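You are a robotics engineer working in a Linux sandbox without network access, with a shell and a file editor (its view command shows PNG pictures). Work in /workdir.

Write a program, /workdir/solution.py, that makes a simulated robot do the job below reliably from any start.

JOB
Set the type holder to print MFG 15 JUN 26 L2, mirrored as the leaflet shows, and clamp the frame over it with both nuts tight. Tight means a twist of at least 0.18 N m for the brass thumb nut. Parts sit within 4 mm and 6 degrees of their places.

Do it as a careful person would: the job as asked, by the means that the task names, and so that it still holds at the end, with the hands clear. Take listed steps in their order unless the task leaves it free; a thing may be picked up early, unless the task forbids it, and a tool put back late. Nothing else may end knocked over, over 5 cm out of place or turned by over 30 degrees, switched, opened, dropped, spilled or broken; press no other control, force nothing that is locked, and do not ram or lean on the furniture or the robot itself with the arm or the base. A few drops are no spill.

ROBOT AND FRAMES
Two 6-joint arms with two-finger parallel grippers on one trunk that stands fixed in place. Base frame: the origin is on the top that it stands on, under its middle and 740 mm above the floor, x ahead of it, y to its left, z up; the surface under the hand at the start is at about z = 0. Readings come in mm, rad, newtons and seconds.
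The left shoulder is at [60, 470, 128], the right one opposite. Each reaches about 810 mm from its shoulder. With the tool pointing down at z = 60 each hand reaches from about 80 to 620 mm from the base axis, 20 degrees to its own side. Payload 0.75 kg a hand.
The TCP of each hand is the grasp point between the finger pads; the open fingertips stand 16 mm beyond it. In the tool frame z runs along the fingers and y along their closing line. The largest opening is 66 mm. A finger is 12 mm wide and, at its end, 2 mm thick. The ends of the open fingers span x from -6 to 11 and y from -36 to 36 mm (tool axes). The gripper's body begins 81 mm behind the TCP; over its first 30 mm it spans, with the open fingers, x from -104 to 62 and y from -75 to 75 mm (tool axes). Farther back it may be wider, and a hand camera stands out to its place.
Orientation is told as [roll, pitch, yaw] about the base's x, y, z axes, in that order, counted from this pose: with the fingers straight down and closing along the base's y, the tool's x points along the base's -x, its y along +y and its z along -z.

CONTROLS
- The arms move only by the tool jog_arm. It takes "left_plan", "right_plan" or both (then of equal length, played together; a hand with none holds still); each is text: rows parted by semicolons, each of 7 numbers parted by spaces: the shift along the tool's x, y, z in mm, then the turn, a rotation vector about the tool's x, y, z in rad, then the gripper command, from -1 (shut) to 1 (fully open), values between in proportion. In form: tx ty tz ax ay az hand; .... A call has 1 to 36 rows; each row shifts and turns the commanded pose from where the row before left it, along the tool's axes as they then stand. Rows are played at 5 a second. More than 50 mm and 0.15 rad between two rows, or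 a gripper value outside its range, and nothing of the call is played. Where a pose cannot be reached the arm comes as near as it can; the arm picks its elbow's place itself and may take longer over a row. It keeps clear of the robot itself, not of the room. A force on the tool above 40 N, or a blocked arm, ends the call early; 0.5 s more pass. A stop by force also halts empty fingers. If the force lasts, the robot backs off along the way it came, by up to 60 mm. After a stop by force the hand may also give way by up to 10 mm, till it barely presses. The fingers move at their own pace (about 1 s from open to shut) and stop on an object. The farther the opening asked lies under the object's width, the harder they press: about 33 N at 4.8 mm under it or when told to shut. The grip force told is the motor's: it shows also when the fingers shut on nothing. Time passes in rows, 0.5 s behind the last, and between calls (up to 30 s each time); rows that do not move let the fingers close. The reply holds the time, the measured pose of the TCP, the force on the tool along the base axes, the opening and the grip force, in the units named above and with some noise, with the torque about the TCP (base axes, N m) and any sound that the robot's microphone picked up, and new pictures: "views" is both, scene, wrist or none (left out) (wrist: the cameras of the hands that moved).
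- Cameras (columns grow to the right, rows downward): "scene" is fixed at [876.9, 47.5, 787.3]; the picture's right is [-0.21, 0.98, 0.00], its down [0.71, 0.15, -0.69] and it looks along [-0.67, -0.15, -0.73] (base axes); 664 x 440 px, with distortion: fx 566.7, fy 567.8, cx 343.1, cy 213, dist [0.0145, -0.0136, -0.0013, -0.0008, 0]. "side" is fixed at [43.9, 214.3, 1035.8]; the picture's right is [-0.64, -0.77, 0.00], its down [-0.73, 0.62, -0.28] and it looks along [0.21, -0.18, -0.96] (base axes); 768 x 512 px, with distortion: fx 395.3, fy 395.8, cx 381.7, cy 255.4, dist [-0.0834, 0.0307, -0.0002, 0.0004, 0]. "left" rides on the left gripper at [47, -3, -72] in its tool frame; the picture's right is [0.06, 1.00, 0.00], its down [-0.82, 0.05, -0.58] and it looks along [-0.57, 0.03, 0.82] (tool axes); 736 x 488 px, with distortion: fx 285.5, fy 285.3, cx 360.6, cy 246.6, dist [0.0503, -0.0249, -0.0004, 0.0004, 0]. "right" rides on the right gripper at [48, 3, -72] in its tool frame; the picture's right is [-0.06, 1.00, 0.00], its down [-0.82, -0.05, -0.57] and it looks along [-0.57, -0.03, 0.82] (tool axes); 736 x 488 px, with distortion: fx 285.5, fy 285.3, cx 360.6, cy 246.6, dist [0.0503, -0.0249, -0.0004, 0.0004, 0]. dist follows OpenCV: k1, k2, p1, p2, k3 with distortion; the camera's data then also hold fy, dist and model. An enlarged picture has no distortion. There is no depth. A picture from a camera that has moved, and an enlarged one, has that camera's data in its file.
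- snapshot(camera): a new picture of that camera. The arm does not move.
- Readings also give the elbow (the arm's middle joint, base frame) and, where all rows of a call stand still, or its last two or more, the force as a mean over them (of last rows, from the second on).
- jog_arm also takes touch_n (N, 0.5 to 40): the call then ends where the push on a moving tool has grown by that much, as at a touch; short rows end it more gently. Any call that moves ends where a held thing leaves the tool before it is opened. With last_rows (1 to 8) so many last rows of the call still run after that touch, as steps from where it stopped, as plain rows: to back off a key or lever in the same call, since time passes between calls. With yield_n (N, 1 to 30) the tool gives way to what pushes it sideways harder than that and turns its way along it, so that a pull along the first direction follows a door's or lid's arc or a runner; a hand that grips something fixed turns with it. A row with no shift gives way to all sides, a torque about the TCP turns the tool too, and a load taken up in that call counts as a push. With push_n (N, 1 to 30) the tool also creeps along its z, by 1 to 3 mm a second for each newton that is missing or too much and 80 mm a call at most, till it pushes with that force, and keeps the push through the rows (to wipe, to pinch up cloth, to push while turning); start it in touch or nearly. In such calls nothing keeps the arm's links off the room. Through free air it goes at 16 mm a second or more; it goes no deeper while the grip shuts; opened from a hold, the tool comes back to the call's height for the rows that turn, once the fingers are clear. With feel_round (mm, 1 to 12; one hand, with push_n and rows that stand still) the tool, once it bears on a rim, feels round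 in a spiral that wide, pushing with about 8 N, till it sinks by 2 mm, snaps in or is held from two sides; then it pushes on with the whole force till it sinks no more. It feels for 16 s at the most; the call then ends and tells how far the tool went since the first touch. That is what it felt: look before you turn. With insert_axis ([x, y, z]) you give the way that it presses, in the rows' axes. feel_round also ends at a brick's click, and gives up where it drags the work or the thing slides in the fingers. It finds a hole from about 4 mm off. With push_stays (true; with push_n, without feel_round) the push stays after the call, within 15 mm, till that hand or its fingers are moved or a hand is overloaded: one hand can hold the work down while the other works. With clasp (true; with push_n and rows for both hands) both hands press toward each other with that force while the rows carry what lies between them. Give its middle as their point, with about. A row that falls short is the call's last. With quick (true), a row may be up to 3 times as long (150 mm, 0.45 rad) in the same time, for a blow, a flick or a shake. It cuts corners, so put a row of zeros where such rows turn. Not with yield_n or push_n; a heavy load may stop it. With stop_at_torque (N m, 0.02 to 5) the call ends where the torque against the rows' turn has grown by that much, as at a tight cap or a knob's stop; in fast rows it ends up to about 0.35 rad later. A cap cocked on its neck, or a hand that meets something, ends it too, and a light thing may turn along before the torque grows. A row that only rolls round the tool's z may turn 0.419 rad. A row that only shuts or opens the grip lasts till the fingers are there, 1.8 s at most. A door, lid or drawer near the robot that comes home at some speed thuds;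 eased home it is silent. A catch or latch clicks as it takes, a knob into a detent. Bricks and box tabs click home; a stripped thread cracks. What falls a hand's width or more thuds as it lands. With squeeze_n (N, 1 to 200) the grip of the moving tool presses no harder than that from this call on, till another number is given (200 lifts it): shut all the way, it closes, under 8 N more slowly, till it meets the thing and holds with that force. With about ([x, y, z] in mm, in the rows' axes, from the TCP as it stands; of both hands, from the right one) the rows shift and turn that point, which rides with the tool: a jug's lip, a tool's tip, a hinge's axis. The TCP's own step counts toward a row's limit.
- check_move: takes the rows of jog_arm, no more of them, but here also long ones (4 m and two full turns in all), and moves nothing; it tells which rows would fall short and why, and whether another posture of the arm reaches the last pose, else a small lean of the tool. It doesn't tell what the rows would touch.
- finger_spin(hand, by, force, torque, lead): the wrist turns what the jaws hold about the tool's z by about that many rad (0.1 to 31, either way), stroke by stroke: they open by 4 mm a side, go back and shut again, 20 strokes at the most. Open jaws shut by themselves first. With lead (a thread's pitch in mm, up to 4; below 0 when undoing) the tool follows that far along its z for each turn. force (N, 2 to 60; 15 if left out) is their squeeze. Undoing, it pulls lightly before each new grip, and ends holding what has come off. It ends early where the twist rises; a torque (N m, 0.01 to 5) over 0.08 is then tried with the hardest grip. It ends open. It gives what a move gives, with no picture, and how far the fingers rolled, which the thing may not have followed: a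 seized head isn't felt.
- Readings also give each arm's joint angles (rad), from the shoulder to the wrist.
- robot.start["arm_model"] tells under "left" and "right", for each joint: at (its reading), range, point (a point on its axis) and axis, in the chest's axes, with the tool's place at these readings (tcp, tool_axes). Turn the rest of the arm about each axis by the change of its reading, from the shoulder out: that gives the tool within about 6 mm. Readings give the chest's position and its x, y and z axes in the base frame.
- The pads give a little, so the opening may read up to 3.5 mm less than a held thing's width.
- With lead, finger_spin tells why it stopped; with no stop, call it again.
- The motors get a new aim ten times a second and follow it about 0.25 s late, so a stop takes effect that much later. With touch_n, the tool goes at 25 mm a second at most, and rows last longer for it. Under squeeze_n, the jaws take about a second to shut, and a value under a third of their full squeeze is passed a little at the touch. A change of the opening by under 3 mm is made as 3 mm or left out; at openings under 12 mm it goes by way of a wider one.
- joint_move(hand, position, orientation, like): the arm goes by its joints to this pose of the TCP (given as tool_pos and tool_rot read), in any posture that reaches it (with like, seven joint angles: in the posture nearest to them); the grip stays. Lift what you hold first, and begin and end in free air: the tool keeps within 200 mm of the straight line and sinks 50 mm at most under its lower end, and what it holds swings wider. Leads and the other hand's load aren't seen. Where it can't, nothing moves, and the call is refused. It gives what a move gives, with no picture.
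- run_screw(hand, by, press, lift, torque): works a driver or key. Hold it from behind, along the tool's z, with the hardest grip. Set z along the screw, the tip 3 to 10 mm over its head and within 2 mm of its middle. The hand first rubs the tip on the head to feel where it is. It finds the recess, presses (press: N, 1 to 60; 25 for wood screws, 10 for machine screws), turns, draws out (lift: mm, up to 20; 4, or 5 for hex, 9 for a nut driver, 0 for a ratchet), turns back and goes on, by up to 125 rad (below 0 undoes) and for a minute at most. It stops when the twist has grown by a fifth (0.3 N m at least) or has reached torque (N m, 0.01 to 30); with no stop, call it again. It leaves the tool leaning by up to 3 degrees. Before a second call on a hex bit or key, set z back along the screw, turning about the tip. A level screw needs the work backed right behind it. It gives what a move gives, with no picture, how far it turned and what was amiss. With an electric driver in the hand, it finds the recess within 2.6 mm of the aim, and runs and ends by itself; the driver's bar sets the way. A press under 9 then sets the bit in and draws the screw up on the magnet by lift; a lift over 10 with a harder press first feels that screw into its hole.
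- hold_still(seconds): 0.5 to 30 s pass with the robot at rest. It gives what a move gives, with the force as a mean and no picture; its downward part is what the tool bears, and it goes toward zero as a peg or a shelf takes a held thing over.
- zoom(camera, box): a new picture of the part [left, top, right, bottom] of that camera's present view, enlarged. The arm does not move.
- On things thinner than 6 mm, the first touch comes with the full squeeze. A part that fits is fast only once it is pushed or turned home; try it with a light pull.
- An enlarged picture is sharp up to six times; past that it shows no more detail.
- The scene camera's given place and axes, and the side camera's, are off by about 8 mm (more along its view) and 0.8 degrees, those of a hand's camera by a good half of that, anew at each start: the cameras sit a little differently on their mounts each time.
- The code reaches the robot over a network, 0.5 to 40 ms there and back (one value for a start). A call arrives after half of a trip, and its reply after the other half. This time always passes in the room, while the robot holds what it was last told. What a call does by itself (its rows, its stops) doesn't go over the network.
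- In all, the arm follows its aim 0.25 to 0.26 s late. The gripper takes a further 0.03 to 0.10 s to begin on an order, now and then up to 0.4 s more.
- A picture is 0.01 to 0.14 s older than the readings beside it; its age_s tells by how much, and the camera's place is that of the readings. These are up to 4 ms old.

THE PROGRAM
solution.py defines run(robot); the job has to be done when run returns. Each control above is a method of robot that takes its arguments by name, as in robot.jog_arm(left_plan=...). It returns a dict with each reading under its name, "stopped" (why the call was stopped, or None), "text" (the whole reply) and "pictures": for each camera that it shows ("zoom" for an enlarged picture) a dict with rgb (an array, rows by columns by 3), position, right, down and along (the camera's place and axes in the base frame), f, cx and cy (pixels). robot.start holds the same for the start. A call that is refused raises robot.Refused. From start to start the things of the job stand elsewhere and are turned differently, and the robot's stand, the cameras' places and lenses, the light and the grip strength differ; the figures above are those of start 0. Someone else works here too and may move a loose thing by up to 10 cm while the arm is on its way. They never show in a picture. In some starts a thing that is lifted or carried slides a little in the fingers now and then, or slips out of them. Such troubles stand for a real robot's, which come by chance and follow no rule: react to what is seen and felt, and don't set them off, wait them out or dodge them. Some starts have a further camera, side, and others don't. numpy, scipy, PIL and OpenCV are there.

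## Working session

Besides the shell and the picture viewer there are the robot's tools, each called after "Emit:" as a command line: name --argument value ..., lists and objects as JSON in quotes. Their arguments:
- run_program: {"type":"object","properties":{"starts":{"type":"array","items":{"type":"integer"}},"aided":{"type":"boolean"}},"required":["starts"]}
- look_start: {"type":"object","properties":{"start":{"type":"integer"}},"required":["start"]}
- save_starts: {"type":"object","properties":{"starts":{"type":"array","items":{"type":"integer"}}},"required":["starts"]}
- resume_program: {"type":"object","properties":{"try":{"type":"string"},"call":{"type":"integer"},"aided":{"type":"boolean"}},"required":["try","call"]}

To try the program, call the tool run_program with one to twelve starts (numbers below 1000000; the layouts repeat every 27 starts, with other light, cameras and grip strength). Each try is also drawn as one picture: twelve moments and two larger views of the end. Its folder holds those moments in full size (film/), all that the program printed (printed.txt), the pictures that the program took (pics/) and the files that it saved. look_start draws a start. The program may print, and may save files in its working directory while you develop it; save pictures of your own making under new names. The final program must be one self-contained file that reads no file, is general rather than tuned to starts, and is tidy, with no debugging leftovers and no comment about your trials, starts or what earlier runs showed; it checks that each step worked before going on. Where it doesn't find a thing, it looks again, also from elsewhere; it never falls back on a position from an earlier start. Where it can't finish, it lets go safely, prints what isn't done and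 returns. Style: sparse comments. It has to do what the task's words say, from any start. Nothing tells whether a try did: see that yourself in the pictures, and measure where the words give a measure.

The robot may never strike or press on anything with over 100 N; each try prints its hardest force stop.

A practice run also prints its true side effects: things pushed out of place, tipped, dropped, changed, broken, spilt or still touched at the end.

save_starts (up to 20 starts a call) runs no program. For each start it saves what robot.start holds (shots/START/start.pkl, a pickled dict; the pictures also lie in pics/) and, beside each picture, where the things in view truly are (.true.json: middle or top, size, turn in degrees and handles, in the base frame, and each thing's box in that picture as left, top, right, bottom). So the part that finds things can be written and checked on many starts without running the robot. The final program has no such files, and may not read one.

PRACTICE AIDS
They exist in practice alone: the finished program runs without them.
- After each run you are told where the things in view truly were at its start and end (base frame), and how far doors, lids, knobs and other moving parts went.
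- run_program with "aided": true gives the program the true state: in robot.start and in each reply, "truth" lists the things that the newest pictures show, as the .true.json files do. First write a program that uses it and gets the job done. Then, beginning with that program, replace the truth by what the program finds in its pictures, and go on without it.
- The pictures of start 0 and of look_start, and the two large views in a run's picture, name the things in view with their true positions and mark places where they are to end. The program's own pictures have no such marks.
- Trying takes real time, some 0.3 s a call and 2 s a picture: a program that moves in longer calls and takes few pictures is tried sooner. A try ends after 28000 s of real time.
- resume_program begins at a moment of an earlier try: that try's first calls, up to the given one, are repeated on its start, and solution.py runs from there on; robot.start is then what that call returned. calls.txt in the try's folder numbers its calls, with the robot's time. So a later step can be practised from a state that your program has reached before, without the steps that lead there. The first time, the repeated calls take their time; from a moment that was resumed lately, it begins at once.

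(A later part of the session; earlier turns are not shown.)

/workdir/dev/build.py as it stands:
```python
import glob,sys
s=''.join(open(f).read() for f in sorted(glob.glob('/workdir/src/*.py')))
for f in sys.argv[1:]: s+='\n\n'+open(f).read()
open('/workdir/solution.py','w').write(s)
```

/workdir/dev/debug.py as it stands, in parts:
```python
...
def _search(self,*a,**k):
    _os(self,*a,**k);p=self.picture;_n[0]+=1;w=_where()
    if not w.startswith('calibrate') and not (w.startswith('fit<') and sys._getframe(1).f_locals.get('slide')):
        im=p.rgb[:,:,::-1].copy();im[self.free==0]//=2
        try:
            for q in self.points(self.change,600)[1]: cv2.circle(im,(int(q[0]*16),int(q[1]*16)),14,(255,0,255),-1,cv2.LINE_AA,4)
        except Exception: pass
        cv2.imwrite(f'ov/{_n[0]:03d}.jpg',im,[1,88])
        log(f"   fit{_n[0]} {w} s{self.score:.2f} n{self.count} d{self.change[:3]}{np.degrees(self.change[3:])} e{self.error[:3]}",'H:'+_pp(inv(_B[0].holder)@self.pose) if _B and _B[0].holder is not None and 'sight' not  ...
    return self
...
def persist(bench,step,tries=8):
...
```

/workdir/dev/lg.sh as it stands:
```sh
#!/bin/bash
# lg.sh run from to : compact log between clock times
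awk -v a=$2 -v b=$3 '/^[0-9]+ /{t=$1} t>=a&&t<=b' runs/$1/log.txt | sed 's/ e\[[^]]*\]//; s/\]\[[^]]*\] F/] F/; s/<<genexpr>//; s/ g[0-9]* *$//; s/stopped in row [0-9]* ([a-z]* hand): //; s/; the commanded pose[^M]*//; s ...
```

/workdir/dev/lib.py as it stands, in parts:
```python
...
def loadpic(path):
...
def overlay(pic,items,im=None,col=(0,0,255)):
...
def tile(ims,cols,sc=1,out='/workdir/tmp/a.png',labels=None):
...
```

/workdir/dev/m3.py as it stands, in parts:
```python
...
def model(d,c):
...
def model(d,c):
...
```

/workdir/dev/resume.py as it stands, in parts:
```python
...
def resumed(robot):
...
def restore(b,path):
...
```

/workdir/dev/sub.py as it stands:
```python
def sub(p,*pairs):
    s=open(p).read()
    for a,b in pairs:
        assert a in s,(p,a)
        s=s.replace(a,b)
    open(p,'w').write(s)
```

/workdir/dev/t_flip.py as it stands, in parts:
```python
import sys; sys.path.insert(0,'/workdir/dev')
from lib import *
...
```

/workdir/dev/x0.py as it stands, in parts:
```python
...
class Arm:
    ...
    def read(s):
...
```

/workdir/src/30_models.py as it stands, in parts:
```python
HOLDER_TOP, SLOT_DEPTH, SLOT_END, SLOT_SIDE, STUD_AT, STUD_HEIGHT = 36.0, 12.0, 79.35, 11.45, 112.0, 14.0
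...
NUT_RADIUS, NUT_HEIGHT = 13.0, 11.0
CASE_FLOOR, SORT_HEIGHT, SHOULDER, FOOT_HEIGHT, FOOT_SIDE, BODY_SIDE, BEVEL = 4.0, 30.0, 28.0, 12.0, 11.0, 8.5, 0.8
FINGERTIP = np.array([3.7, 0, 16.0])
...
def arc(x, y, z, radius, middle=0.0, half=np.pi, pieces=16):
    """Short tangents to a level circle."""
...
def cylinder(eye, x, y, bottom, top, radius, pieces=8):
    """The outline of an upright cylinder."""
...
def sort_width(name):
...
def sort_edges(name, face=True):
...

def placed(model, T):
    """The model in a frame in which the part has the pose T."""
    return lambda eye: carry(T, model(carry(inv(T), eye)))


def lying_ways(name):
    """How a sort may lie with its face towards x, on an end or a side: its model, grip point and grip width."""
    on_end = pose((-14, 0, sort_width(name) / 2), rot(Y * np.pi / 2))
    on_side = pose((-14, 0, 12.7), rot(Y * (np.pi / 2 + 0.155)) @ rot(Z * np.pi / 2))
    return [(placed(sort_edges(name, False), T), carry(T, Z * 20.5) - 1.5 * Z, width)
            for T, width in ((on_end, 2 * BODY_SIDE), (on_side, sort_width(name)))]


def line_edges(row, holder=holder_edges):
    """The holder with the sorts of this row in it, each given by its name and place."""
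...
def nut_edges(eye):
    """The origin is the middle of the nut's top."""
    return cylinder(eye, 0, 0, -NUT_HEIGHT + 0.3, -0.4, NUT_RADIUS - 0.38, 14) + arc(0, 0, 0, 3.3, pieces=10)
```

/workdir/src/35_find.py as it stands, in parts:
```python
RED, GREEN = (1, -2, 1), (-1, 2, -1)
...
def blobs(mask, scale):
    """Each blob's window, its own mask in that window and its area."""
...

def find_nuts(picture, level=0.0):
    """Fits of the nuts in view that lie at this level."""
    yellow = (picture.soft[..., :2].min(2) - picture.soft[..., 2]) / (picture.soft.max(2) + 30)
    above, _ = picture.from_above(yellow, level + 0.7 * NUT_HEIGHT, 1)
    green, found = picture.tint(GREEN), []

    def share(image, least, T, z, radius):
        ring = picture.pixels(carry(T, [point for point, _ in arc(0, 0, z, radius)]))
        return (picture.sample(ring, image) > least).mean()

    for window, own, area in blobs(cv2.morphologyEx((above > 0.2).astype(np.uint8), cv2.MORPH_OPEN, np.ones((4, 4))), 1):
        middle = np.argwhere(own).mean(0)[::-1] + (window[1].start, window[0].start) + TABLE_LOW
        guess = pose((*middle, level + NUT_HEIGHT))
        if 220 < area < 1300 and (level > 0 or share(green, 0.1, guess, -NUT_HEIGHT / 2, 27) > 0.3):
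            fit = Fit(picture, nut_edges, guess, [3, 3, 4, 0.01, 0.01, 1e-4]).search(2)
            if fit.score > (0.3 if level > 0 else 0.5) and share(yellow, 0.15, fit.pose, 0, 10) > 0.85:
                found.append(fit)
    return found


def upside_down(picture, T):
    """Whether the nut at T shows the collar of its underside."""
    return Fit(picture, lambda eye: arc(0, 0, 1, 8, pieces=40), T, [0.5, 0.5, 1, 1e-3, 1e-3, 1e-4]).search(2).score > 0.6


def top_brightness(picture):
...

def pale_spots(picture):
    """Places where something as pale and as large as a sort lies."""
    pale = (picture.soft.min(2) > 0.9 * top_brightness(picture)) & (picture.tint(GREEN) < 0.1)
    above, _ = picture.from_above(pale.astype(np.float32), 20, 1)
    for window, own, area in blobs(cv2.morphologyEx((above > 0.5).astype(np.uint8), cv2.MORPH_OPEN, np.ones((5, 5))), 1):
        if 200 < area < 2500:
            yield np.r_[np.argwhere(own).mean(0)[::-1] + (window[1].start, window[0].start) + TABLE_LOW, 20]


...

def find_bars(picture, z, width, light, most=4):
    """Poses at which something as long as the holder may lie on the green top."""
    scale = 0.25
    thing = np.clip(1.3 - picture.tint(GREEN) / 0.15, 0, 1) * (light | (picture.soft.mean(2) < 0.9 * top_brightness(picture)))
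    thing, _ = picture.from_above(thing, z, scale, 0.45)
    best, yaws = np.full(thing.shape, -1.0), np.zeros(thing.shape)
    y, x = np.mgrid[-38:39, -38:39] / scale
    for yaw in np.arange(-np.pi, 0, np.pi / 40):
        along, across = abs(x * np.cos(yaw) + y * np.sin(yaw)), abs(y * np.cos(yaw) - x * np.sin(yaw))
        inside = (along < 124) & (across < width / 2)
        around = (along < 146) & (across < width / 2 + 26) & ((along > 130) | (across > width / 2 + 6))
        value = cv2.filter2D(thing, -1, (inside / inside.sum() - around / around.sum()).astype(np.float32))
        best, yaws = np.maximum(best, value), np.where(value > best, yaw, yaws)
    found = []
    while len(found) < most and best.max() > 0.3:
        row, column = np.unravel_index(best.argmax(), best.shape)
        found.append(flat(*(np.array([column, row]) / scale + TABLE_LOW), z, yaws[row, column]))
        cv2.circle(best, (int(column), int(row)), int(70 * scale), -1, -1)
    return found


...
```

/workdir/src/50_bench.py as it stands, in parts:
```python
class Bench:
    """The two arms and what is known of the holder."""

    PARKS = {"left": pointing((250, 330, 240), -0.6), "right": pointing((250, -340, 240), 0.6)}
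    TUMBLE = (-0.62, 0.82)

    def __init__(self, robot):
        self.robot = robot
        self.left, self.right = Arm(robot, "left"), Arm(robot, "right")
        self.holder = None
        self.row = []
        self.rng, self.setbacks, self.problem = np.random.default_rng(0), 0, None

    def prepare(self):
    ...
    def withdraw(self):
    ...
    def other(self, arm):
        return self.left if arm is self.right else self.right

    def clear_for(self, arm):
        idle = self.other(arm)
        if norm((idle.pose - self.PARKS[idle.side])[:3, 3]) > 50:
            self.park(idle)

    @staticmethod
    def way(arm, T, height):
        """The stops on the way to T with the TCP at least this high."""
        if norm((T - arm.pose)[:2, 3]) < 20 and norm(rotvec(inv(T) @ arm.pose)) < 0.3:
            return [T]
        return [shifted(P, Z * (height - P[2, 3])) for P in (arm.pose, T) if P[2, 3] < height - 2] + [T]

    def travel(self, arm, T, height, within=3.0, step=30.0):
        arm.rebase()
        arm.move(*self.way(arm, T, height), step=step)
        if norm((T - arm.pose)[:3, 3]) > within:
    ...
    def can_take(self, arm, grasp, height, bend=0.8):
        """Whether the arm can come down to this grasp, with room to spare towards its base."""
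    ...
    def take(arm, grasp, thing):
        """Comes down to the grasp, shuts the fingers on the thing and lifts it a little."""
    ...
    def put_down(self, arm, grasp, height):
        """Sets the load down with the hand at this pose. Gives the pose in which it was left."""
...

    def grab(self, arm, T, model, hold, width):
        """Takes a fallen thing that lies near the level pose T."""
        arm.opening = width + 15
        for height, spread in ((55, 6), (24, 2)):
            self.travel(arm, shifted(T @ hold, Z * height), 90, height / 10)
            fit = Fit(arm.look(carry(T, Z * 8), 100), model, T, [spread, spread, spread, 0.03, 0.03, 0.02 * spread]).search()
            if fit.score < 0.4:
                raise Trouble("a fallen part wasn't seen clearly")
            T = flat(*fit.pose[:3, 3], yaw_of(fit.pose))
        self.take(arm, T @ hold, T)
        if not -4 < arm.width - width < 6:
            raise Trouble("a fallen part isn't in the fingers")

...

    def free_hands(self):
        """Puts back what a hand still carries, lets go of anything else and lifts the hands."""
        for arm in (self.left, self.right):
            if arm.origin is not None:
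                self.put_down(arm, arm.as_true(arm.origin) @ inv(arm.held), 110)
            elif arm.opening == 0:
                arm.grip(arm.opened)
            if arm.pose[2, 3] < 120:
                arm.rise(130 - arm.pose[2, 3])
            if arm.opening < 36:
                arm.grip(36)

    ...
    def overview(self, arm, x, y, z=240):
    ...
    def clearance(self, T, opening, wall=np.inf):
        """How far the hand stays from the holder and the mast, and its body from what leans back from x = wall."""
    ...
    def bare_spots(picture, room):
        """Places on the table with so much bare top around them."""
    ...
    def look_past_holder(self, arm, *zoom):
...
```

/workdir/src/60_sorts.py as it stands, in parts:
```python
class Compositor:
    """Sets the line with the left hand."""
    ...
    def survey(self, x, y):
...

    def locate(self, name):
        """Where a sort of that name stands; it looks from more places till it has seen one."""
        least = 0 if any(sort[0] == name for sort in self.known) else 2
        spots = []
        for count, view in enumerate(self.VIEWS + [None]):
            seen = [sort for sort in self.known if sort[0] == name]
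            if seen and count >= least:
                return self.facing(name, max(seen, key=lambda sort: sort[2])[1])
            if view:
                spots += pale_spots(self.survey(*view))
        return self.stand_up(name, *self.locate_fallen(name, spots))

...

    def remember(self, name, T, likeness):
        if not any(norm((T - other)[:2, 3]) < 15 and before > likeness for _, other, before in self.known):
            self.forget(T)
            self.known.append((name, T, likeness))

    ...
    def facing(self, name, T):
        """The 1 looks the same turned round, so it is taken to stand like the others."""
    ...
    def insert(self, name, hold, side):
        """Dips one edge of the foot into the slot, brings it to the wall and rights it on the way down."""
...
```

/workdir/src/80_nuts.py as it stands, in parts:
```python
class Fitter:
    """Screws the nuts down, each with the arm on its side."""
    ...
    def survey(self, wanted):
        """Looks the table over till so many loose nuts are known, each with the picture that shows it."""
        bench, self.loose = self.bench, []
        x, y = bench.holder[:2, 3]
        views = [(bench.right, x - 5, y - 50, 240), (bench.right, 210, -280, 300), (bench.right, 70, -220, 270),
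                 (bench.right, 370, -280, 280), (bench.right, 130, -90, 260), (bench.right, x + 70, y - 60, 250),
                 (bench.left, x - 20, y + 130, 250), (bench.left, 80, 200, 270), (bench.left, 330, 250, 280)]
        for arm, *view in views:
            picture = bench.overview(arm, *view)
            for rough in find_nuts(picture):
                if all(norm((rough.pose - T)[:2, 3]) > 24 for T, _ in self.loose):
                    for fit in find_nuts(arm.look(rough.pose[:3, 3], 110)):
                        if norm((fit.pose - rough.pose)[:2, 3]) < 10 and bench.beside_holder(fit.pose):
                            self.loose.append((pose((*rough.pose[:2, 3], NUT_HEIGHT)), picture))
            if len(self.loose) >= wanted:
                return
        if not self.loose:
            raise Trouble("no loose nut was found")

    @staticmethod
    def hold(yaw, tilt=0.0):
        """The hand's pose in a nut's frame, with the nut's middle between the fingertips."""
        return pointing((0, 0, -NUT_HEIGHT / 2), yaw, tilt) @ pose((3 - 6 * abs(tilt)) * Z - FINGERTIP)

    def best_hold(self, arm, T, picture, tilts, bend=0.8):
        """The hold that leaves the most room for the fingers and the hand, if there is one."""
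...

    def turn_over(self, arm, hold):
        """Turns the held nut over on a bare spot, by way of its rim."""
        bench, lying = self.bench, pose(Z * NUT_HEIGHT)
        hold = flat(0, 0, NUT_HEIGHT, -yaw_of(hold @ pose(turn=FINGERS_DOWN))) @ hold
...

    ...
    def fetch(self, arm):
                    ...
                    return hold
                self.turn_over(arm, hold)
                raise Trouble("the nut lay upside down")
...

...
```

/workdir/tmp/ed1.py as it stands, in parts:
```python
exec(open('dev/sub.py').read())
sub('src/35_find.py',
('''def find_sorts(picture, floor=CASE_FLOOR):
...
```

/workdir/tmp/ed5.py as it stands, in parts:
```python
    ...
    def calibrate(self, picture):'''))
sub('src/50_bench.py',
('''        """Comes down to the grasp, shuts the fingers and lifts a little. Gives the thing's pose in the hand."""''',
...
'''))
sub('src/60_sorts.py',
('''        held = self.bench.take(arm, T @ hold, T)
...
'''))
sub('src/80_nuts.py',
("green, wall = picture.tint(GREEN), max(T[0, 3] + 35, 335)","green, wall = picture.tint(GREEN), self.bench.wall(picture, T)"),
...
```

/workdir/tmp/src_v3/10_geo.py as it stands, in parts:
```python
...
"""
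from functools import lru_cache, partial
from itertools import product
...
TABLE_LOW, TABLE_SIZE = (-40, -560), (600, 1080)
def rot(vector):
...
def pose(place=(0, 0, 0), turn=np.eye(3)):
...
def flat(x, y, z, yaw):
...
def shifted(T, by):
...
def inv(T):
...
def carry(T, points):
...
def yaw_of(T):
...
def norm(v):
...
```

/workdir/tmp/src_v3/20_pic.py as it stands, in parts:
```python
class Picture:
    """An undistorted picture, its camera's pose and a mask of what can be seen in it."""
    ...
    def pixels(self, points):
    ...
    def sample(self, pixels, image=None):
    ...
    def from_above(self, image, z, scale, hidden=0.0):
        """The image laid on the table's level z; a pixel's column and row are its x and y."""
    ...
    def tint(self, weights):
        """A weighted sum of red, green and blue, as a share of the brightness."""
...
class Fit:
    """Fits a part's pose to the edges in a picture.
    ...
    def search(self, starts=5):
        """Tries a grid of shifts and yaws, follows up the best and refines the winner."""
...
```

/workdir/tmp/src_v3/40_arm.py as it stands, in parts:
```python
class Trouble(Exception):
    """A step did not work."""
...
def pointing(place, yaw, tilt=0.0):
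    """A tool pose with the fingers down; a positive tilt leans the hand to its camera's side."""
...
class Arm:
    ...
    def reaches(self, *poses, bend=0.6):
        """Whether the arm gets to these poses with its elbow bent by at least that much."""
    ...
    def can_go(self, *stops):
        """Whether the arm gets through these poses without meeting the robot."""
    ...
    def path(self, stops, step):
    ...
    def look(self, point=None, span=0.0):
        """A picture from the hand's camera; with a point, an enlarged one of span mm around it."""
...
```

View /workdir/tmp/a.png

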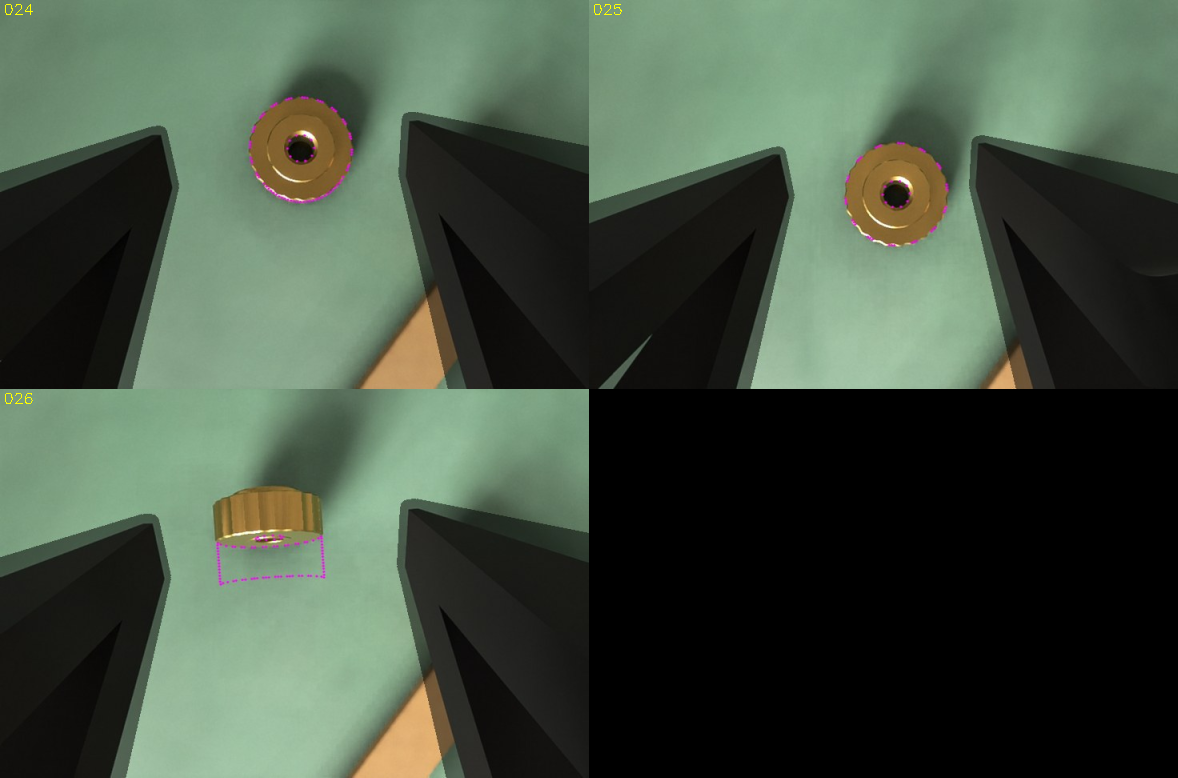

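```bash
cd /workdir && python3 - <<'EOF'
import sys; sys.path.insert(0,'dev')
from sub import sub
sub('src/30_models.py',
("""def placed(model, T):
    \"\"\"The model in a frame in which the part has the pose T.\"\"\"
    return lambda eye: carry(T, model(carry(inv(T), eye)))


def lying_ways(name):
    \"\"\"How a sort may lie with its face towards x, on an end or a side: its model, grip point and grip width.\"\"\"
    on_end = pose((-14, 0, sort_width(name) / 2), rot(Y * np.pi / 2))
    on_side = pose((-14, 0, 12.7), rot(Y * (np.pi / 2 + 0.155)) @ rot(Z * np.pi / 2))
    return [(placed(sort_edges(name, False), T), carry(T, Z * 20.5) - 1.5 * Z, width)
            for T, width in ((on_end, 2 * BODY_SIDE), (on_side, sort_width(name)))]


""",""),
("""+ arc(0, 0, 0, 3.3, pieces=10)
""","""+ arc(0, 0, 0, 3.3, pieces=10)


def placed(model, T):
    \"\"\"The model in a frame in which the part has the pose T.\"\"\"
    return lambda eye: carry(T, model(carry(inv(T), eye)))


def wheel_edges(eye):
    \"\"\"A nut on its rim; the origin is under its middle, and x runs along its axis.\"\"\"
    T = pose(Z * NUT_RADIUS, rot(Y * np.copysign(np.pi / 2, eye[0])))
    eye = carry(inv(T), eye)
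    near = arc(0, 0, 4.5, NUT_RADIUS - 0.38, np.arctan2(eye[1], eye[0]), 1.3, 14)
    return carry(T, cylinder(eye, 0, 0, -4.5, 4.5, NUT_RADIUS - 0.38, 14) + near)


# A way to lie on the table: the model about a level frame, where the fingertips go and how wide they shut.
Lie = namedtuple("Lie", "model point width")
NUT_FLAT, NUT_ON_RIM = Lie(placed(nut_edges, pose(Z * NUT_HEIGHT)), (-3, 0, 4.6), 25), Lie(wheel_edges, (-1.7, 0, 10.5), 25)


def sort_lies(name):
    \"\"\"A sort on an end and on a side, with its face towards x.\"\"\"
    on_end = pose((-14, 0, sort_width(name) / 2), rot(Y * np.pi / 2))
    on_side = pose((-14, 0, 12.7), rot(Y * (np.pi / 2 + 0.155)) @ rot(Z * np.pi / 2))
    return [Lie(placed(sort_edges(name, False), T), carry(T, Z * 20.5) - 1.5 * Z, width)
            for T, width in ((on_end, 2 * BODY_SIDE), (on_side, sort_width(name)))]
"""))
sub('src/10_geo.py',("from functools import","from collections import namedtuple\nfrom functools import"))
s=open('src/35_find.py').read()
a=s.index('def find_nuts');b=s.index('def upside_down')
s=s[:a]+'''def patches(picture, mask, z):
    """Where patches of the mask lie that are about as large as a nut or a sort at level z."""
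    above = picture.from_above(mask.astype(np.float32), z, 1)[0] > 0.5
    for window, own, area in blobs(cv2.morphologyEx(above.astype(np.uint8), cv2.MORPH_OPEN, np.ones((4, 4))), 1):
        if 160 < area < 2000:
            yield np.r_[np.argwhere(own).mean(0)[::-1] + (window[1].start, window[0].start) + TABLE_LOW, z]


def yellowness(picture):
    return (picture.soft[..., :2].min(2) - picture.soft[..., 2]) / (picture.soft.max(2) + 30)


def find_nuts(picture, level=0.0):
    """Fits of the nuts in view that lie flat at this level."""
    yellow, green, found = yellowness(picture), picture.tint(GREEN), []

    def share(image, least, T, z, radius):
        ring = picture.pixels(carry(T, [point for point, _ in arc(0, 0, z, radius)]))
        return (picture.sample(ring, image) > least).mean()

    for spot in patches(picture, yellow > 0.2, level + 0.7 * NUT_HEIGHT):
        guess = pose((*spot[:2], level + NUT_HEIGHT))
        if level > 0 or share(green, 0.1, guess, -NUT_HEIGHT / 2, 27) > 0.3:
            fit = Fit(picture, nut_edges, guess, [3, 3, 4, 0.01, 0.01, 1e-4]).search(2)
            if fit.score > (0.3 if level > 0 else 0.5) and share(yellow, 0.15, fit.pose, 0, 10) > 0.85:
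                found.append(fit)
    return found


'''+s[b:]
a=s.index('def pale_spots');b=s.index('def find_bars')
s=s[:a]+s[b:]
open('src/35_find.py','w').write(s)
s=open('src/50_bench.py').read()
a=s.index('    def grab(');b=s.index('    def free_hands')
s=s[:a]+s[b:]
s=s.replace("    TUMBLE = (-0.62, 0.82)\n","")
open('src/50_bench.py','w').write(s)
open('src/55_fallen.py','w').write('''

class Righter:
    """Stands up what has fallen over, by quarter turns."""

    LEANS, CARRY = (-0.62, 0.82), 100.0

    def __init__(self, bench, arm):
        self.bench, self.arm = bench, arm

    @staticmethod
    def hold(point, yaw=0.0, tilt=0.0):
        return pointing(point, yaw, tilt) @ pose(-FINGERTIP)

    def locate(self, lies, spots, done):
        """Takes a closer look at the spots that aren't done. Gives the first fallen thing's level pose and its lie."""
        for spot in spots:
            if 20 < spot[0] < 420 and all(norm((spot - other)[:2]) > 18 for other in done):
                done.append(spot)
                self.bench.overview(self.arm, *spot[:2], 130)
                picture = self.bench.look_past_holder(self.arm, spot, 110)
                fits = [(Fit(picture, lie.model, flat(*spot[:2], 2, yaw), [6, 6, 5, 0.03, 0.03, 0.13]).search(2), lie)
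                        for lie in lies for yaw in np.arange(12) * np.pi / 6]
                fit, lie = max(fits, key=lambda found: found[0].score * (found[0].count > 35))
                if fit.score > 0.7 and fit.count > 35:
                    return flat(*fit.pose[:3, 3], yaw_of(fit.pose)), lie
        return None

    def grab(self, T, lie, hold):
        arm = self.arm
        arm.opening = lie.width + 15
        for height, spread in ((55, 10), (24, 2)):
            self.bench.travel(arm, shifted(T @ hold, Z * height), 90, height / 10)
            fit = Fit(arm.look(carry(T, Z * 8), 110), lie.model, T, [spread, spread, spread / 2 + 1, 0.03, 0.03, 0.1]).search()
            if fit.score < 0.45:
                raise Trouble("a fallen part wasn't seen clearly")
            T = flat(*fit.pose[:3, 3], yaw_of(fit.pose))
        self.bench.take(arm, T @ hold, T)
        if not -4 < arm.width - lie.width < 6:
            raise Trouble("a fallen part isn't in the fingers")

    def ground(self, hold):
        """A level pose on bare table with room for the hand to come down with this hold and to lean either way."""
        arm, bench, y = self.arm, self.bench, self.arm.chain.shoulder[1] / 2
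        spots = np.vstack([bench.bare_spots(bench.overview(arm, x, y), 30) for x in (130, 330)])
        holds = [hold] + [self.hold(Z * 6, 0, tilt) for tilt in self.LEANS]
        lowest = np.array([carry(holds[1], (-104, 0, -81)), carry(holds[2], (62, 0, -81)), -25 * Y, 25 * Y])
        for spot in spots[np.argsort(np.linalg.norm(spots - (200, y), axis=1))][::2]:
            for yaw in arm.easy_yaw + np.arange(12) * np.pi / 6:
                T = flat(*spot, 0, yaw)
                if (np.linalg.norm(carry(T, lowest)[:, None, :2] - spots, axis=2).min(1).max() < 12
                        and all(bench.clearance(grasp, 44, 400) > 10 for grasp in T @ holds)
                        and arm.reaches(*T @ holds, bend=0.85) and arm.can_go(shifted(T @ hold, Z * 100), *T @ holds)):
                    return T
        raise Trouble("there is no room to turn a fallen part")

    def tumble(self, T, lie):
        """Turns the thing's x upwards: takes it with the hand leaning one way and sets it down leaning the other."""
        self.grab(T, lie, self.hold(lie.point, 0, self.LEANS[0]))
        self.bench.put_down(self.arm, T @ self.hold(Z * 15, 0, self.LEANS[1]), 45)

    def stand_up(self, T, lie):
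        """Carries the thing to a bare spot and tumbles it there. Gives that spot."""
        arm, bench = self.arm, self.bench
        for tilt, yaw in product((0, -0.2, 0.2, -0.4, 0.4), (0, np.pi)):
            hold = self.hold(lie.point, yaw, tilt)
            if bench.clearance(T @ hold, lie.width + 15, 400) > 0 and bench.can_take(arm, T @ hold, self.CARRY):
                ground = self.ground(hold)
                self.grab(T, lie, hold)
                bench.put_down(arm, ground @ inv(arm.held), self.CARRY)
                self.tumble(ground, lie)
                return ground[:2, 3]
        raise Trouble("a part has fallen out of reach")

    def turn_nut_over(self):
        """Sets the held nut down and turns it over by way of its rim."""
        ground = self.ground(self.hold(Z * 2.5))
        self.bench.put_down(self.arm, ground @ self.hold(Z * 2.5), self.CARRY)
        self.tumble(ground, NUT_FLAT)
        self.tumble(ground @ pose(-8 * X), NUT_ON_RIM)
''')
s=open('src/60_sorts.py').read()
a=s.index('    def locate(');b=s.index('    def remember')
s=s[:a]+'''    def standing(self, name):
        seen = [sort for sort in self.known if sort[0] == name]
        return self.facing(name, max(seen, key=lambda sort: sort[2])[1]) if seen else None

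    def locate(self, name):
        """Where a sort of that name stands. It looks from more and more places, and at last for one that has fallen."""
        least, spots = 2 * (self.standing(name) is None), []
        for count, view in enumerate(self.VIEWS):
            if count >= least and self.standing(name) is not None:
                break
            picture = self.survey(*view)
            spots += patches(picture, (picture.soft.min(2) > 0.9 * top_brightness(picture)) & (picture.tint(GREEN) < 0.1), 20)
        if self.standing(name) is None:
            righter = Righter(self.bench, self.arm)
            fallen = righter.locate(sort_lies(name), spots, [T[:3, 3] for _, T, _ in self.known])
            if fallen:
                self.survey(*righter.stand_up(*fallen))
        if self.standing(name) is None:
            raise Trouble(f"{name} wasn't found standing")
        return self.standing(name)

'''+s[b:]
open('src/60_sorts.py','w').write(s)
s=open('src/80_nuts.py').read()
a=s.index('\n    def turn_over(');b=s.index('\n    @staticmethod\n    def check_held')
s=s[:a]+s[b:]
open('src/80_nuts.py','w').write(s)
sub('src/80_nuts.py',("self.turn_over(arm, hold)","Righter(bench, arm).turn_nut_over()"),
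("""        bench, self.loose = self.bench, []
""","""        bench, self.loose, spots = self.bench, [], []
"""),
("""            for rough in find_nuts(picture):
""","""            spots += patches(picture, yellowness(picture) > 0.2, NUT_RADIUS)
            for rough in find_nuts(picture):
"""),
("""        if not self.loose:
            raise Trouble("no loose nut was found")
""","""        if not self.loose:
            for arm in (bench.right, bench.left):
                righter = Righter(bench, arm)
                fallen = righter.locate([NUT_ON_RIM], [spot for spot in spots if (spot[1] > 0) == (arm is bench.left)], [])
                if fallen:
                    righter.stand_up(*fallen)
                    raise Trouble("the nut stood on its rim")
            raise Trouble("no loose nut was found")
"""))
EOF
cat > dev/t_rim.py <<'EOF'
import sys; sys.path.insert(0,'/workdir/dev')
from lib import *
ims=[]
for f in sorted(glob.glob('/workdir/runs/038_start10/pics/*.png')):
    k=int(f.split('/')[-1].split('_')[0]);p=Picture(loadpic(f))
    for spot in patches(p,yellowness(p)>0.2,13):
        if norm(spot[:2]-(190,-239))<30 and 'scene' not in f and 'side' not in f:
            fits=[Fit(p,wheel_edges,flat(*spot[:2],2,yaw),[6,6,5,.03,.03,.13]).search(2) for yaw in np.arange(12)*np.pi/6]
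            fit=max(fits,key=lambda f:f.score);print(f[-14:],spot,p.eye,round(fit.score,2),fit.count,[round(f.score,2) for f in find_nuts(p)])
            c=p.pixels(spot).astype(int);ims.append(overlay(p,[(wheel_edges,fit.pose)])[max(c[1]-100,0):c[1]+100,max(c[0]-100,0):c[0]+100])
tile(ims,4,1.5)
EOF
python3 dev/t_rim.py
```

```text
s/439_zoom.png [ 193.27 -237.17   13.  ] [ 206.8 -257.9  155.4] 0.45 45 [0.72]
s/442_zoom.png [ 194.89 -235.96   13.  ] [ 201.5 -247.   127.4] 0.51 51 [0.79]
s/462_zoom.png [ 184.43 -237.17   13.  ] [ 207.4 -261.2  161.4] 0.9 90 []
/466_right.png [ 186.   -249.13   13.  ] [ 204.8 -115.2  198.2] 0.93 37 []
/467_right.png [ 186.08 -248.85   13.  ] [ 204.8 -115.2  198.2] 0.93 37 []
/473_right.png [ 184.62 -250.8    13.  ] [ 159.9 -267.   370.1] 0.89 41 [0.78]
/476_right.png [ 194.12 -262.97   13.  ] [  27.8 -244.5  339.3] 0.98 43 []
/480_right.png [ 186.59 -259.38   13.  ] [  81.1 -103.8  329.5] 0.91 40 [0.62]
s/481_zoom.png [ 186.73 -258.98   13.  ] [  80.9 -103.8  329.5] 0.75 77 []
s/507_zoom.png [ 184.74 -244.89   13.  ] [ 302.3 -129.8  191.2] 0.59 32 []
/508_right.png [ 184.33 -245.     13.  ] [ 302.3 -129.8  191.2] 0.52 25 []
/570_right.png [ 182.78 -251.18   13.  ] [ 207.7 -109.5  201.5] 0.92 45 []
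/571_right.png [ 182.77 -251.18   13.  ] [ 207.7 -109.5  201.5] 0.94 46 []
```

View /workdir/tmp/a.png

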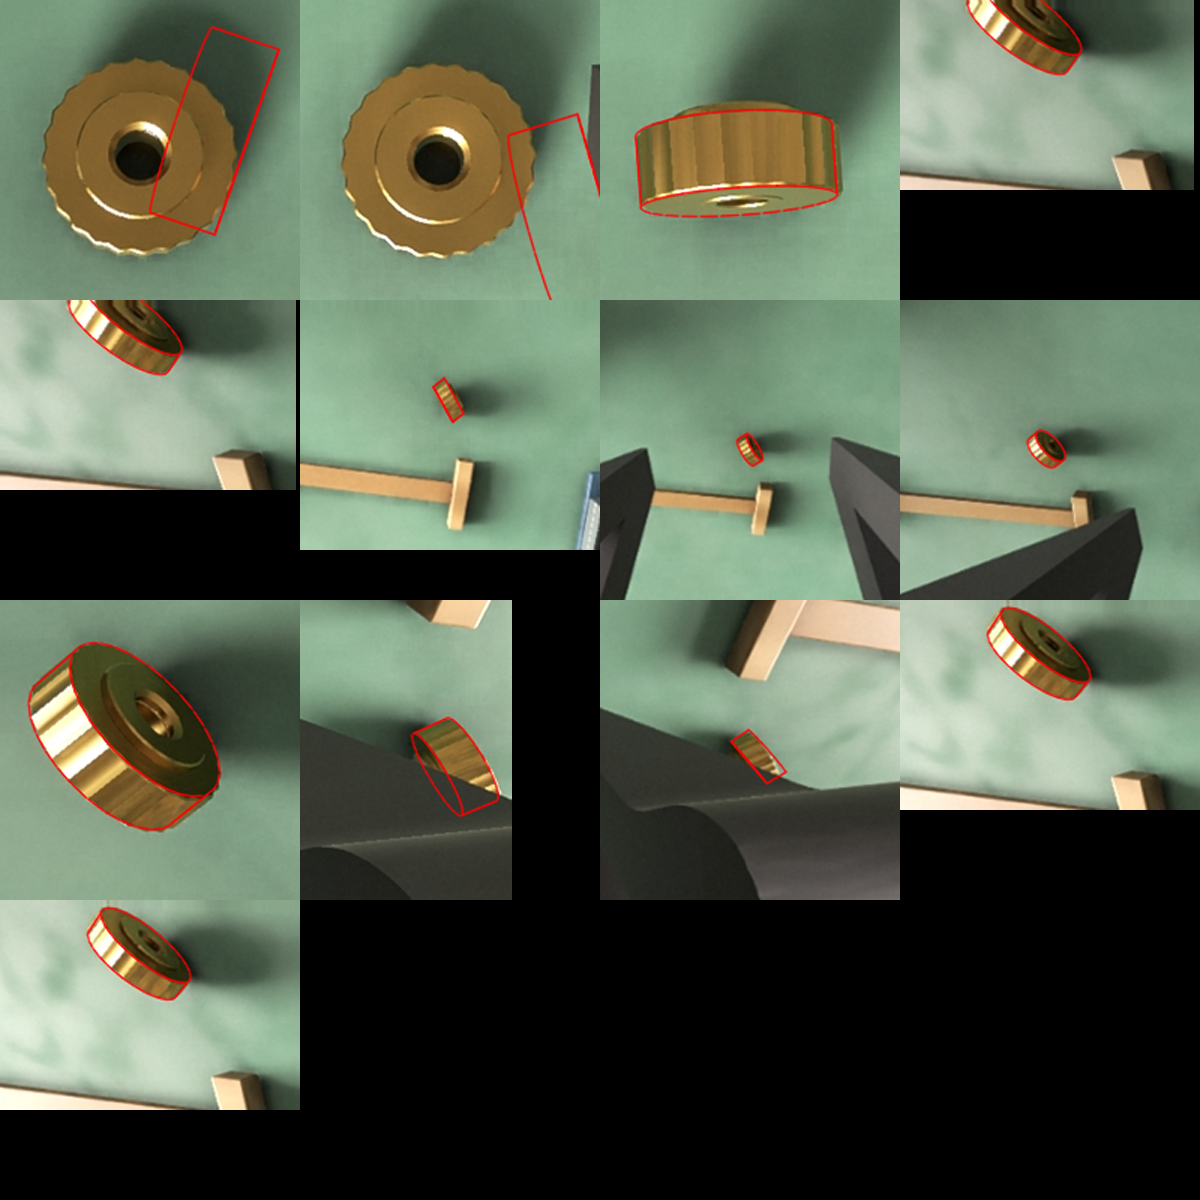

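```bash
cd /workdir && cat > dev/n1.py <<'EOF'
def run(robot):
    b=resumed(robot);restore(b,'/workdir/runs/030_start10/state8.pkl');f=Fitter(b)
    if robot.start['clock']>600:
        f.threaded.add(b.right);b.withdraw();persist(b,partial(f.fasten,b.left,-STUD_AT),4)
    else:
        def step():
            hold=f.fetch(b.right);print('upright');b.free_hands()
        persist(b,step,2)
EOF
python3 dev/build.py dev/resume.py dev/n1.py dev/debug.py; tail -1 runs/038_start10/calls.txt
```

```text
520 792.7 s zoom
```

Emit:
resume_program --try "030_start10" --call 362

```text
start 10: the program ran to its end; ended at 566 s after 96 calls; force stops 0; side effects: none; picture: runs/039_start10/film.png
truly, at the start (base frame, mm): mfg type middle [256.0, 246.0, 19.0], turned -120.0 degrees; figure one type middle [130.0, 253.0, 19.0], turned -120.0 degrees; figure five type middle [149.0, 174.0, 19.0], turned -120.0 degrees; june type middle [237.0, 324.0, 19.0], turned -120.0 degrees; figure two type middle [189.0, 353.0, 19.0], turned -120.0 degrees; figure six type middle [197.0, 146.0, 19.0], turned -120.0 degrees; letter l type middle [208.0, 274.0, 19.0], turned -120.0 degrees; figure two type middle [227.0, 196.0, 19.0], turned -120.0 degrees; clamp frame middle [238.0, -322.0, 17.0], turned -99.0 degrees; brass thumb nut middle [354.0, -16.0, 6.0], turned -74.0 degrees; brass thumb nut middle [380.0, -119.0, 6.0], turned -117.0 degrees; figure three type middle [285.0, 296.0, 19.0], turned -120.0 degrees; leaflet middle [563.0, -46.0, 133.0], turned -101.0 degrees; july type middle [178.0, 224.0, 19.0], turned -120.0 degrees; exp type middle [101.0, 203.0, 19.0], turned -120.0 degrees; type case middle [193.0, 249.0, 6.0], turned -120.0 degrees
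truly, at the end (base frame, mm): mfg type middle [285.0, -61.0, 39.0], turned -90.0 degrees; figure one type middle [285.0, -36.0, 39.0], turned -90.0 degrees; figure five type middle [285.0, -22.0, 39.0], turned -90.0 degrees; june type middle [285.0, 3.0, 39.0], turned -90.0 degrees; figure two type middle [285.0, 28.0, 39.0], turned -90.0 degrees; figure six type middle [285.0, 42.0, 39.0], turned -90.0 degrees; letter l type middle [285.0, 56.0, 39.0], turned -90.0 degrees; figure two type middle [285.0, 70.0, 39.0], turned -90.0 degrees; clamp frame middle [285.0, 0.0, 39.0], turned -90.0 degrees; brass thumb nut middle [354.0, -16.0, 6.0], turned -75.0 degrees; brass thumb nut middle [172.0, -243.0, 6.0], turned 135.0 degrees; leaflet middle [563.0, -46.0, 133.0], turned -101.0 degrees; figure three type middle [285.0, 296.0, 19.0], turned -120.0 degrees; figure seven type middle [159.0, 303.0, 19.0], turned -120.0 degrees; july type middle [178.0, 224.0, 19.0], turned -120.0 degrees; type case middle [193.0, 249.0, 6.0], turned -120.0 degrees
534  the nut lay upside down
upright
```

Emit:
resume_program --try "038_start10" --call 520

```text
start 10: the program ran to its end; ended at 1240 s after 217 calls; force stops 0; side effects: none; picture: runs/040_start10/film.png
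truly, at the start (base frame, mm): mfg type middle [256.0, 246.0, 19.0], turned -120.0 degrees; figure one type middle [130.0, 253.0, 19.0], turned -120.0 degrees; figure five type middle [149.0, 174.0, 19.0], turned -120.0 degrees; june type middle [237.0, 324.0, 19.0], turned -120.0 degrees; figure two type middle [189.0, 353.0, 19.0], turned -120.0 degrees; figure six type middle [197.0, 146.0, 19.0], turned -120.0 degrees; letter l type middle [208.0, 274.0, 19.0], turned -120.0 degrees; figure two type middle [227.0, 196.0, 19.0], turned -120.0 degrees; clamp frame middle [238.0, -322.0, 17.0], turned -99.0 degrees; brass thumb nut middle [354.0, -16.0, 6.0], turned -74.0 degrees; brass thumb nut middle [380.0, -119.0, 6.0], turned -117.0 degrees; figure three type middle [285.0, 296.0, 19.0], turned -120.0 degrees; leaflet middle [563.0, -46.0, 133.0], turned -101.0 degrees; july type middle [178.0, 224.0, 19.0], turned -120.0 degrees; exp type middle [101.0, 203.0, 19.0], turned -120.0 degrees; type case middle [193.0, 249.0, 6.0], turned -120.0 degrees
truly, at the end (base frame, mm): mfg type middle [285.0, -61.0, 39.0], turned -90.0 degrees; figure one type middle [285.0, -36.0, 39.0], turned -90.0 degrees; figure five type middle [285.0, -22.0, 39.0], turned -90.0 degrees; june type middle [285.0, 3.0, 39.0], turned -90.0 degrees; figure two type middle [285.0, 28.0, 39.0], turned -90.0 degrees; figure six type middle [285.0, 42.0, 39.0], turned -90.0 degrees; letter l type middle [285.0, 56.0, 39.0], turned -90.0 degrees; figure two type middle [285.0, 70.0, 39.0], turned -90.0 degrees; clamp frame middle [285.0, 0.0, 39.0], turned -90.0 degrees; brass thumb nut middle [285.0, -112.0, 47.0], turned -81.0 degrees; brass thumb nut middle [285.0, 112.0, 47.0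], turned 126.0 degrees; july type middle [178.0, 224.0, 19.0], turned -120.0 degrees; type case middle [193.0, 249.0, 6.0], turned -120.0 degrees; exp type middle [101.0, 203.0, 19.0], turned -120.0 degrees; figure three type middle [285.0, 296.0, 19.0], turned -120.0 degrees; frame rest middle [240.0, -322.0, 7.0], turned -100.0 degrees
847  a fallen part wasn't seen clearly
947  the nut stood on its rim
```

```bash
cd /workdir && dev/lg.sh 039_start10 485 535 150 | grep -v "lower<\|settle<"
```

```text
485 r travel<grab at[209.4 -238.1 72.1] miss[0.1 1.9 1.6] F[0.5 1.3 2.5] w40.3
 fit24 grab<tumble s0.79 n30 d[-1.9 5.2 4.8][-0.1 -0.1 0.1] H:[234.4 -89.4 -31.2] [0. -0.1 90.4]
486 r travel<grab at[208.2 -232.4 44.2] miss[0.8 2.3 -0.1] F[1.5 0.5 3.3] w40.3
 fit25 grab<tumble s0.84 n32 d[0.7 1. -0.1][-0.2 0.1 -0. ] H:[233.5 -88.7 -31.3] [-0.2 -0.1 90.4]
492 r take<grab at[208. -233.2 20.6] miss[-0.1 0.6 0.4] F[1.6 1.4 4.1] w24.1
493 r take<grab at[208.4 -235.1 33.4] miss[0.3 -1.3 -0.8] F[-1. -1.3 -5.3] w24.1
497 r travel<put_down at[196.3 -241.2 48.3] miss[5.5 -1.2 1.7] F[1.8 0. 3.6] w24.1
505 r put_down<tumble at[191.4 -239.2 28.3] miss[-0.4 1.1 1.4] F[0.7 -1.4 -5.5] w40.0
507 r rise<put_down at[190.5 -239.6 76.2] miss[-0.9 -0.4 -2.1] F[0.6 -0.1 -5.7] w40.0
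511 r travel<grab at[203. -230.4 83.1] miss[0.4 9.6 6.7] F[0.1 1.2 3.7] w40.0
 fit26 grab<tumble s0.70 n63 d[-4.7 0.6 1.3][0. 1.8 -1.5] H:[239.1 -100.2 -34.7] [-1.4 1.4 88.8]
513 r travel<grab at[197.6 -238.9 46. ] miss[-0.3 0.7 -0.7] F[1.3 0.4 2.8] w40.0
 fit27 grab<tumble s0.74 n68 d[0.1 1.2 -1. ][-0.2 3.2 0.7] H:[237.9 -100.1 -35.7] [-2.7 2.4 89.6]
518 r take<grab at[198.6 -238.1 21.5] miss[0.6 0.1 -0.2] F[1. 1.3 3.1] w24.1
519 r take<grab at[199.2 -238.7 34.1] miss[1.2 -0.5 -1.6] F[-1.3 1.1 -5.9] w24.1
522 r travel<put_down at[187.8 -239.9 49.6] miss[5. 0.1 3. ] F[0.2 1.1 3.1] w24.1
532 r put_down<tumble at[183.1 -239.6 23.1] miss[0.9 -0.4 1.2] F[-1.5 -1.3 -3.8] w40.0
534 r rise<put_down at[182.7 -240.4 70.9] miss[-0.4 -0.8 -2.2] F[1.4 -0.6 -5.2] w40.0
!! the nut lay upside down
!!! the nut lay upside down
535 l free_hands<persist at[243.5 329.8 240.3] miss[-0.2 -0. 0.4] F[0.8 0.4 0.4] w35.9
```

```bash
cd /workdir && dev/lg.sh 040_start10 825 848 150 | grep -v "lower<\|settle<"; python3 tmp/cat.py tmp/a.png 3 0.6 $(grep -o 'fit[0-9]* grab' runs/040_start10/log.txt | sed 's/fit//; s/ grab//' | while read k; do printf 'runs/040_start10/ov/%03d.jpg ' $k; done)
```

```text
826 l travel<overview at[270.1 128.3 247.6] miss[1.4 -0.9 -2.4] F[-4.2 10.1 -4.9] w35.9
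828 l travel<overview at[80.4 200.6 271.5] miss[0.4 0.6 1.5] F[0.6 -6.9 3.7] w35.9
832 l travel<overview at[329.8 249.3 278.3] miss[-0.2 -0.7 -1.7] F[-7.1 4.6 -6. ] w35.9
834 l travel<park at[249.3 330.3 240.8] miss[-0.7 0.3 0.8] F[3.2 -4.8 4.7] w35.9
836 r travel<overview at[242.7 -223.6 130.4] miss[-1.4 1.9 0.4] F[1.1 -0.1 3.8] w38.1
 fit16 locate<survey s0.33 n32 d[-9.3 6. 0.2][-0.1 -0. -8.4] H:[219. -52.8 -33.8] [-0.1 -0.1 82. ]
 fit17 locate<survey s0.25 n24 d[-12.9 -2.6 2.3][-0. -1.4 -10.8] H:[233.7 -53.2 -31.7] [1.4 -0.8 109.5]
 fit18 locate<survey s0.80 n79 d[-4.3 0.4 12.1][-0.3 1.7 19.4] H:[228.5 -45.8 -21.9] [-2.5 0.2 169.7]
 fit19 locate<survey s0.81 n80 d[-2.1 2.2 12. ][-0.2 -1.6 -10.6] H:[227.1 -45.5 -22. ] [2.3 -0.2 169.7]
 fit20 locate<survey s0.17 n16 d[6.2 3.8 -0.1][-0.1 1.5 -0.3] H:[221.5 -49.7 -34.1] [1.9 0.6 -150. ]
 fit21 locate<survey s0.39 n37 d[11. 0.4 -3. ][-0.3 2.9 15.2] H:[219.9 -53.1 -37. ] [2.7 2. -104.4]
 fit22 locate<survey s0.32 n31 d[9.5 -5.1 0.4][0.1 0.2 -7.7] H:[219.9 -52.9 -33.6] [0.3 0.1 -97.4]
 fit23 locate<survey s0.24 n23 d[12.9 2.6 2.4][0. 1.4 -10.9] H:[233.7 -53.2 -31.6] [0.8 1.3 -70.6]
 fit24 locate<survey s0.80 n79 d[4.3 -0.4 12.2][0.3 -1.7 19.4] H:[228.5 -45.8 -21.8] [-0.1 -1.7 -10.3]
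 fit25 locate<survey s0.81 n80 d[2.1 -2.2 12. ][0.2 1.6 -10.6] H:[227.1 -45.5 -22. ] [0.2 1.6 -10.3]
 fit26 locate<survey s0.11 n10 d[-6.9 -4.1 0.7][0.1 -0.8 2.1] H:[221. -50.4 -33.3] [0.3 -0.8 32.4]
 fit27 locate<survey s0.30 n28 d[-8.1 0.8 -2.7][0.3 -3.1 13.2] H:[220.3 -50. -36.7] [1.9 -2.7 73.5]
839 r travel<overview at[128.9 -233.7 238.4] miss[-1.1 1.3 -1.6] F[2. -0.5 -4.6] w38.1
842 r travel<overview at[334. -239.2 240.3] miss[4. -4.2 0.3] F[-7.2 -3.3 -4.5] w38.1
845 r travel<grab at[242.2 -223.1 96.5] miss[-0.1 2.5 1. ] F[0.2 0.6 3. ] w41.1
 fit28 grab<stand_up s0.58 n53 d[-2.3 -2.3 -7. ][0. -4.3 0.1] H:[229.7 -43.7 -29. ] [6.4 -0.5 169.7]
847 r travel<grab at[243.2 -229.3 58.4] miss[-1. -1. 0.8] F[-1.8 0.8 3.1] w41.1
 fit29 grab<stand_up s0.36 n34 d[-2.1 -1.3 -1.4][0.2 -2.2 1.1] H:[232. -42.8 -30.3] [3.4 0. 170.8]
!! a fallen part wasn't seen clearly
!!! a fallen part wasn't seen clearly
```

View /workdir/tmp/a.png

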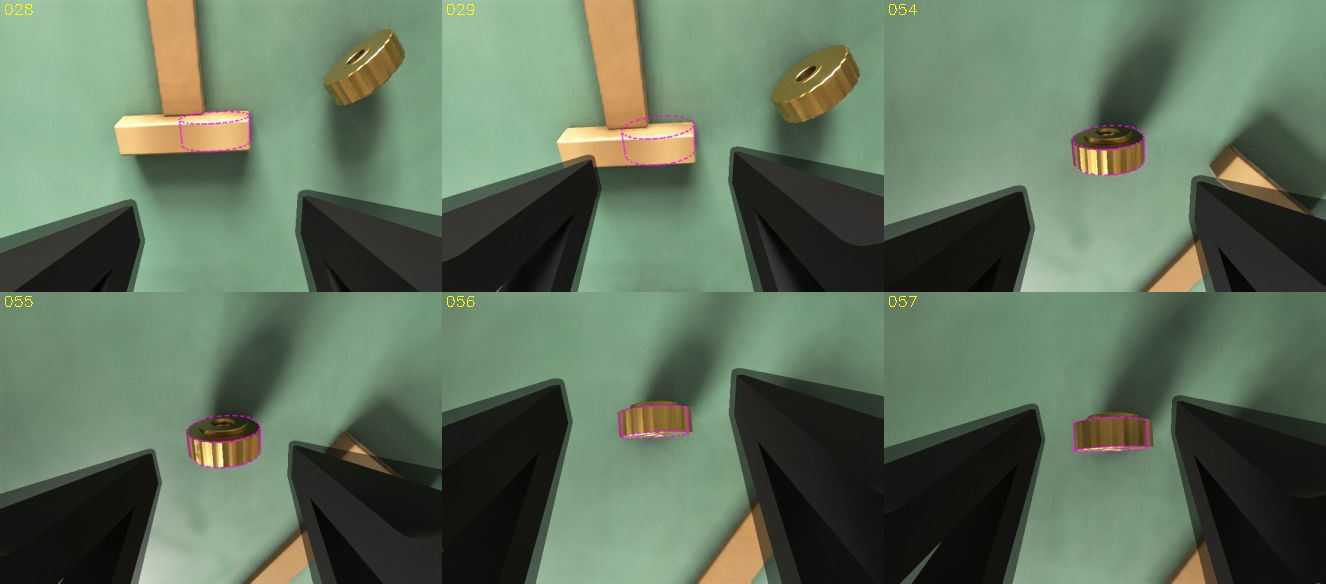

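```bash
cd /workdir && python3 - <<'EOF'
import sys; sys.path.insert(0,'dev')
from sub import sub
sub('src/55_fallen.py',("""                fit, lie = max(fits, key=lambda found: found[0].score * (found[0].count > 35))
                if fit.score > 0.7 and fit.count > 35:
                    return flat(*fit.pose[:3, 3], yaw_of(fit.pose)), lie
""","""                for fit, lie in sorted(fits, key=lambda found: -found[0].score):
                    if fit.score > 0.7 and fit.count > 35 and abs(fit.change[2]) < 9:
                        return flat(*fit.pose[:3, 3], yaw_of(fit.pose)), lie
"""))
sub('src/80_nuts.py',("yellowness(picture) > 0.2, NUT_RADIUS","yellowness(picture) > 0.26, NUT_RADIUS"))
sub('dev/debug.py',("if not w.startswith('calibrate') and","if not w.startswith(('calibrate','find_sorts')) and not (w.startswith('locate<') and self.score<0.65) and"))
EOF
cat > dev/s1.py <<'EOF'
def run(robot):
    n=int(re.search(r'start(\d+)',os.getcwd()).group(1))
    b=resumed(robot);restore(b,f'/workdir/runs/036_start{n}/state0.pkl');c=Compositor(b);c.VIEWS=c.VIEWS[:4]
    for name in {3:['1','5','JUN','6','L'],8:['5','JUN','6']}[n]:
        def step():
            b.left.opening=36;T=c.locate(name);print(name,'stands at',T[:3,3],np.degrees(yaw_of(T)).round())
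        persist(b,step,3)
EOF
python3 dev/build.py dev/resume.py dev/s1.py dev/debug.py; tail -1 runs/036_start3/calls.txt;  tail -1 runs/036_start8/calls.txt; ls runs/036_start3/*.pkl
```

```text
274 226.4 s zoom
211 190.6 s zoom
runs/036_start3/state0.pkl
```

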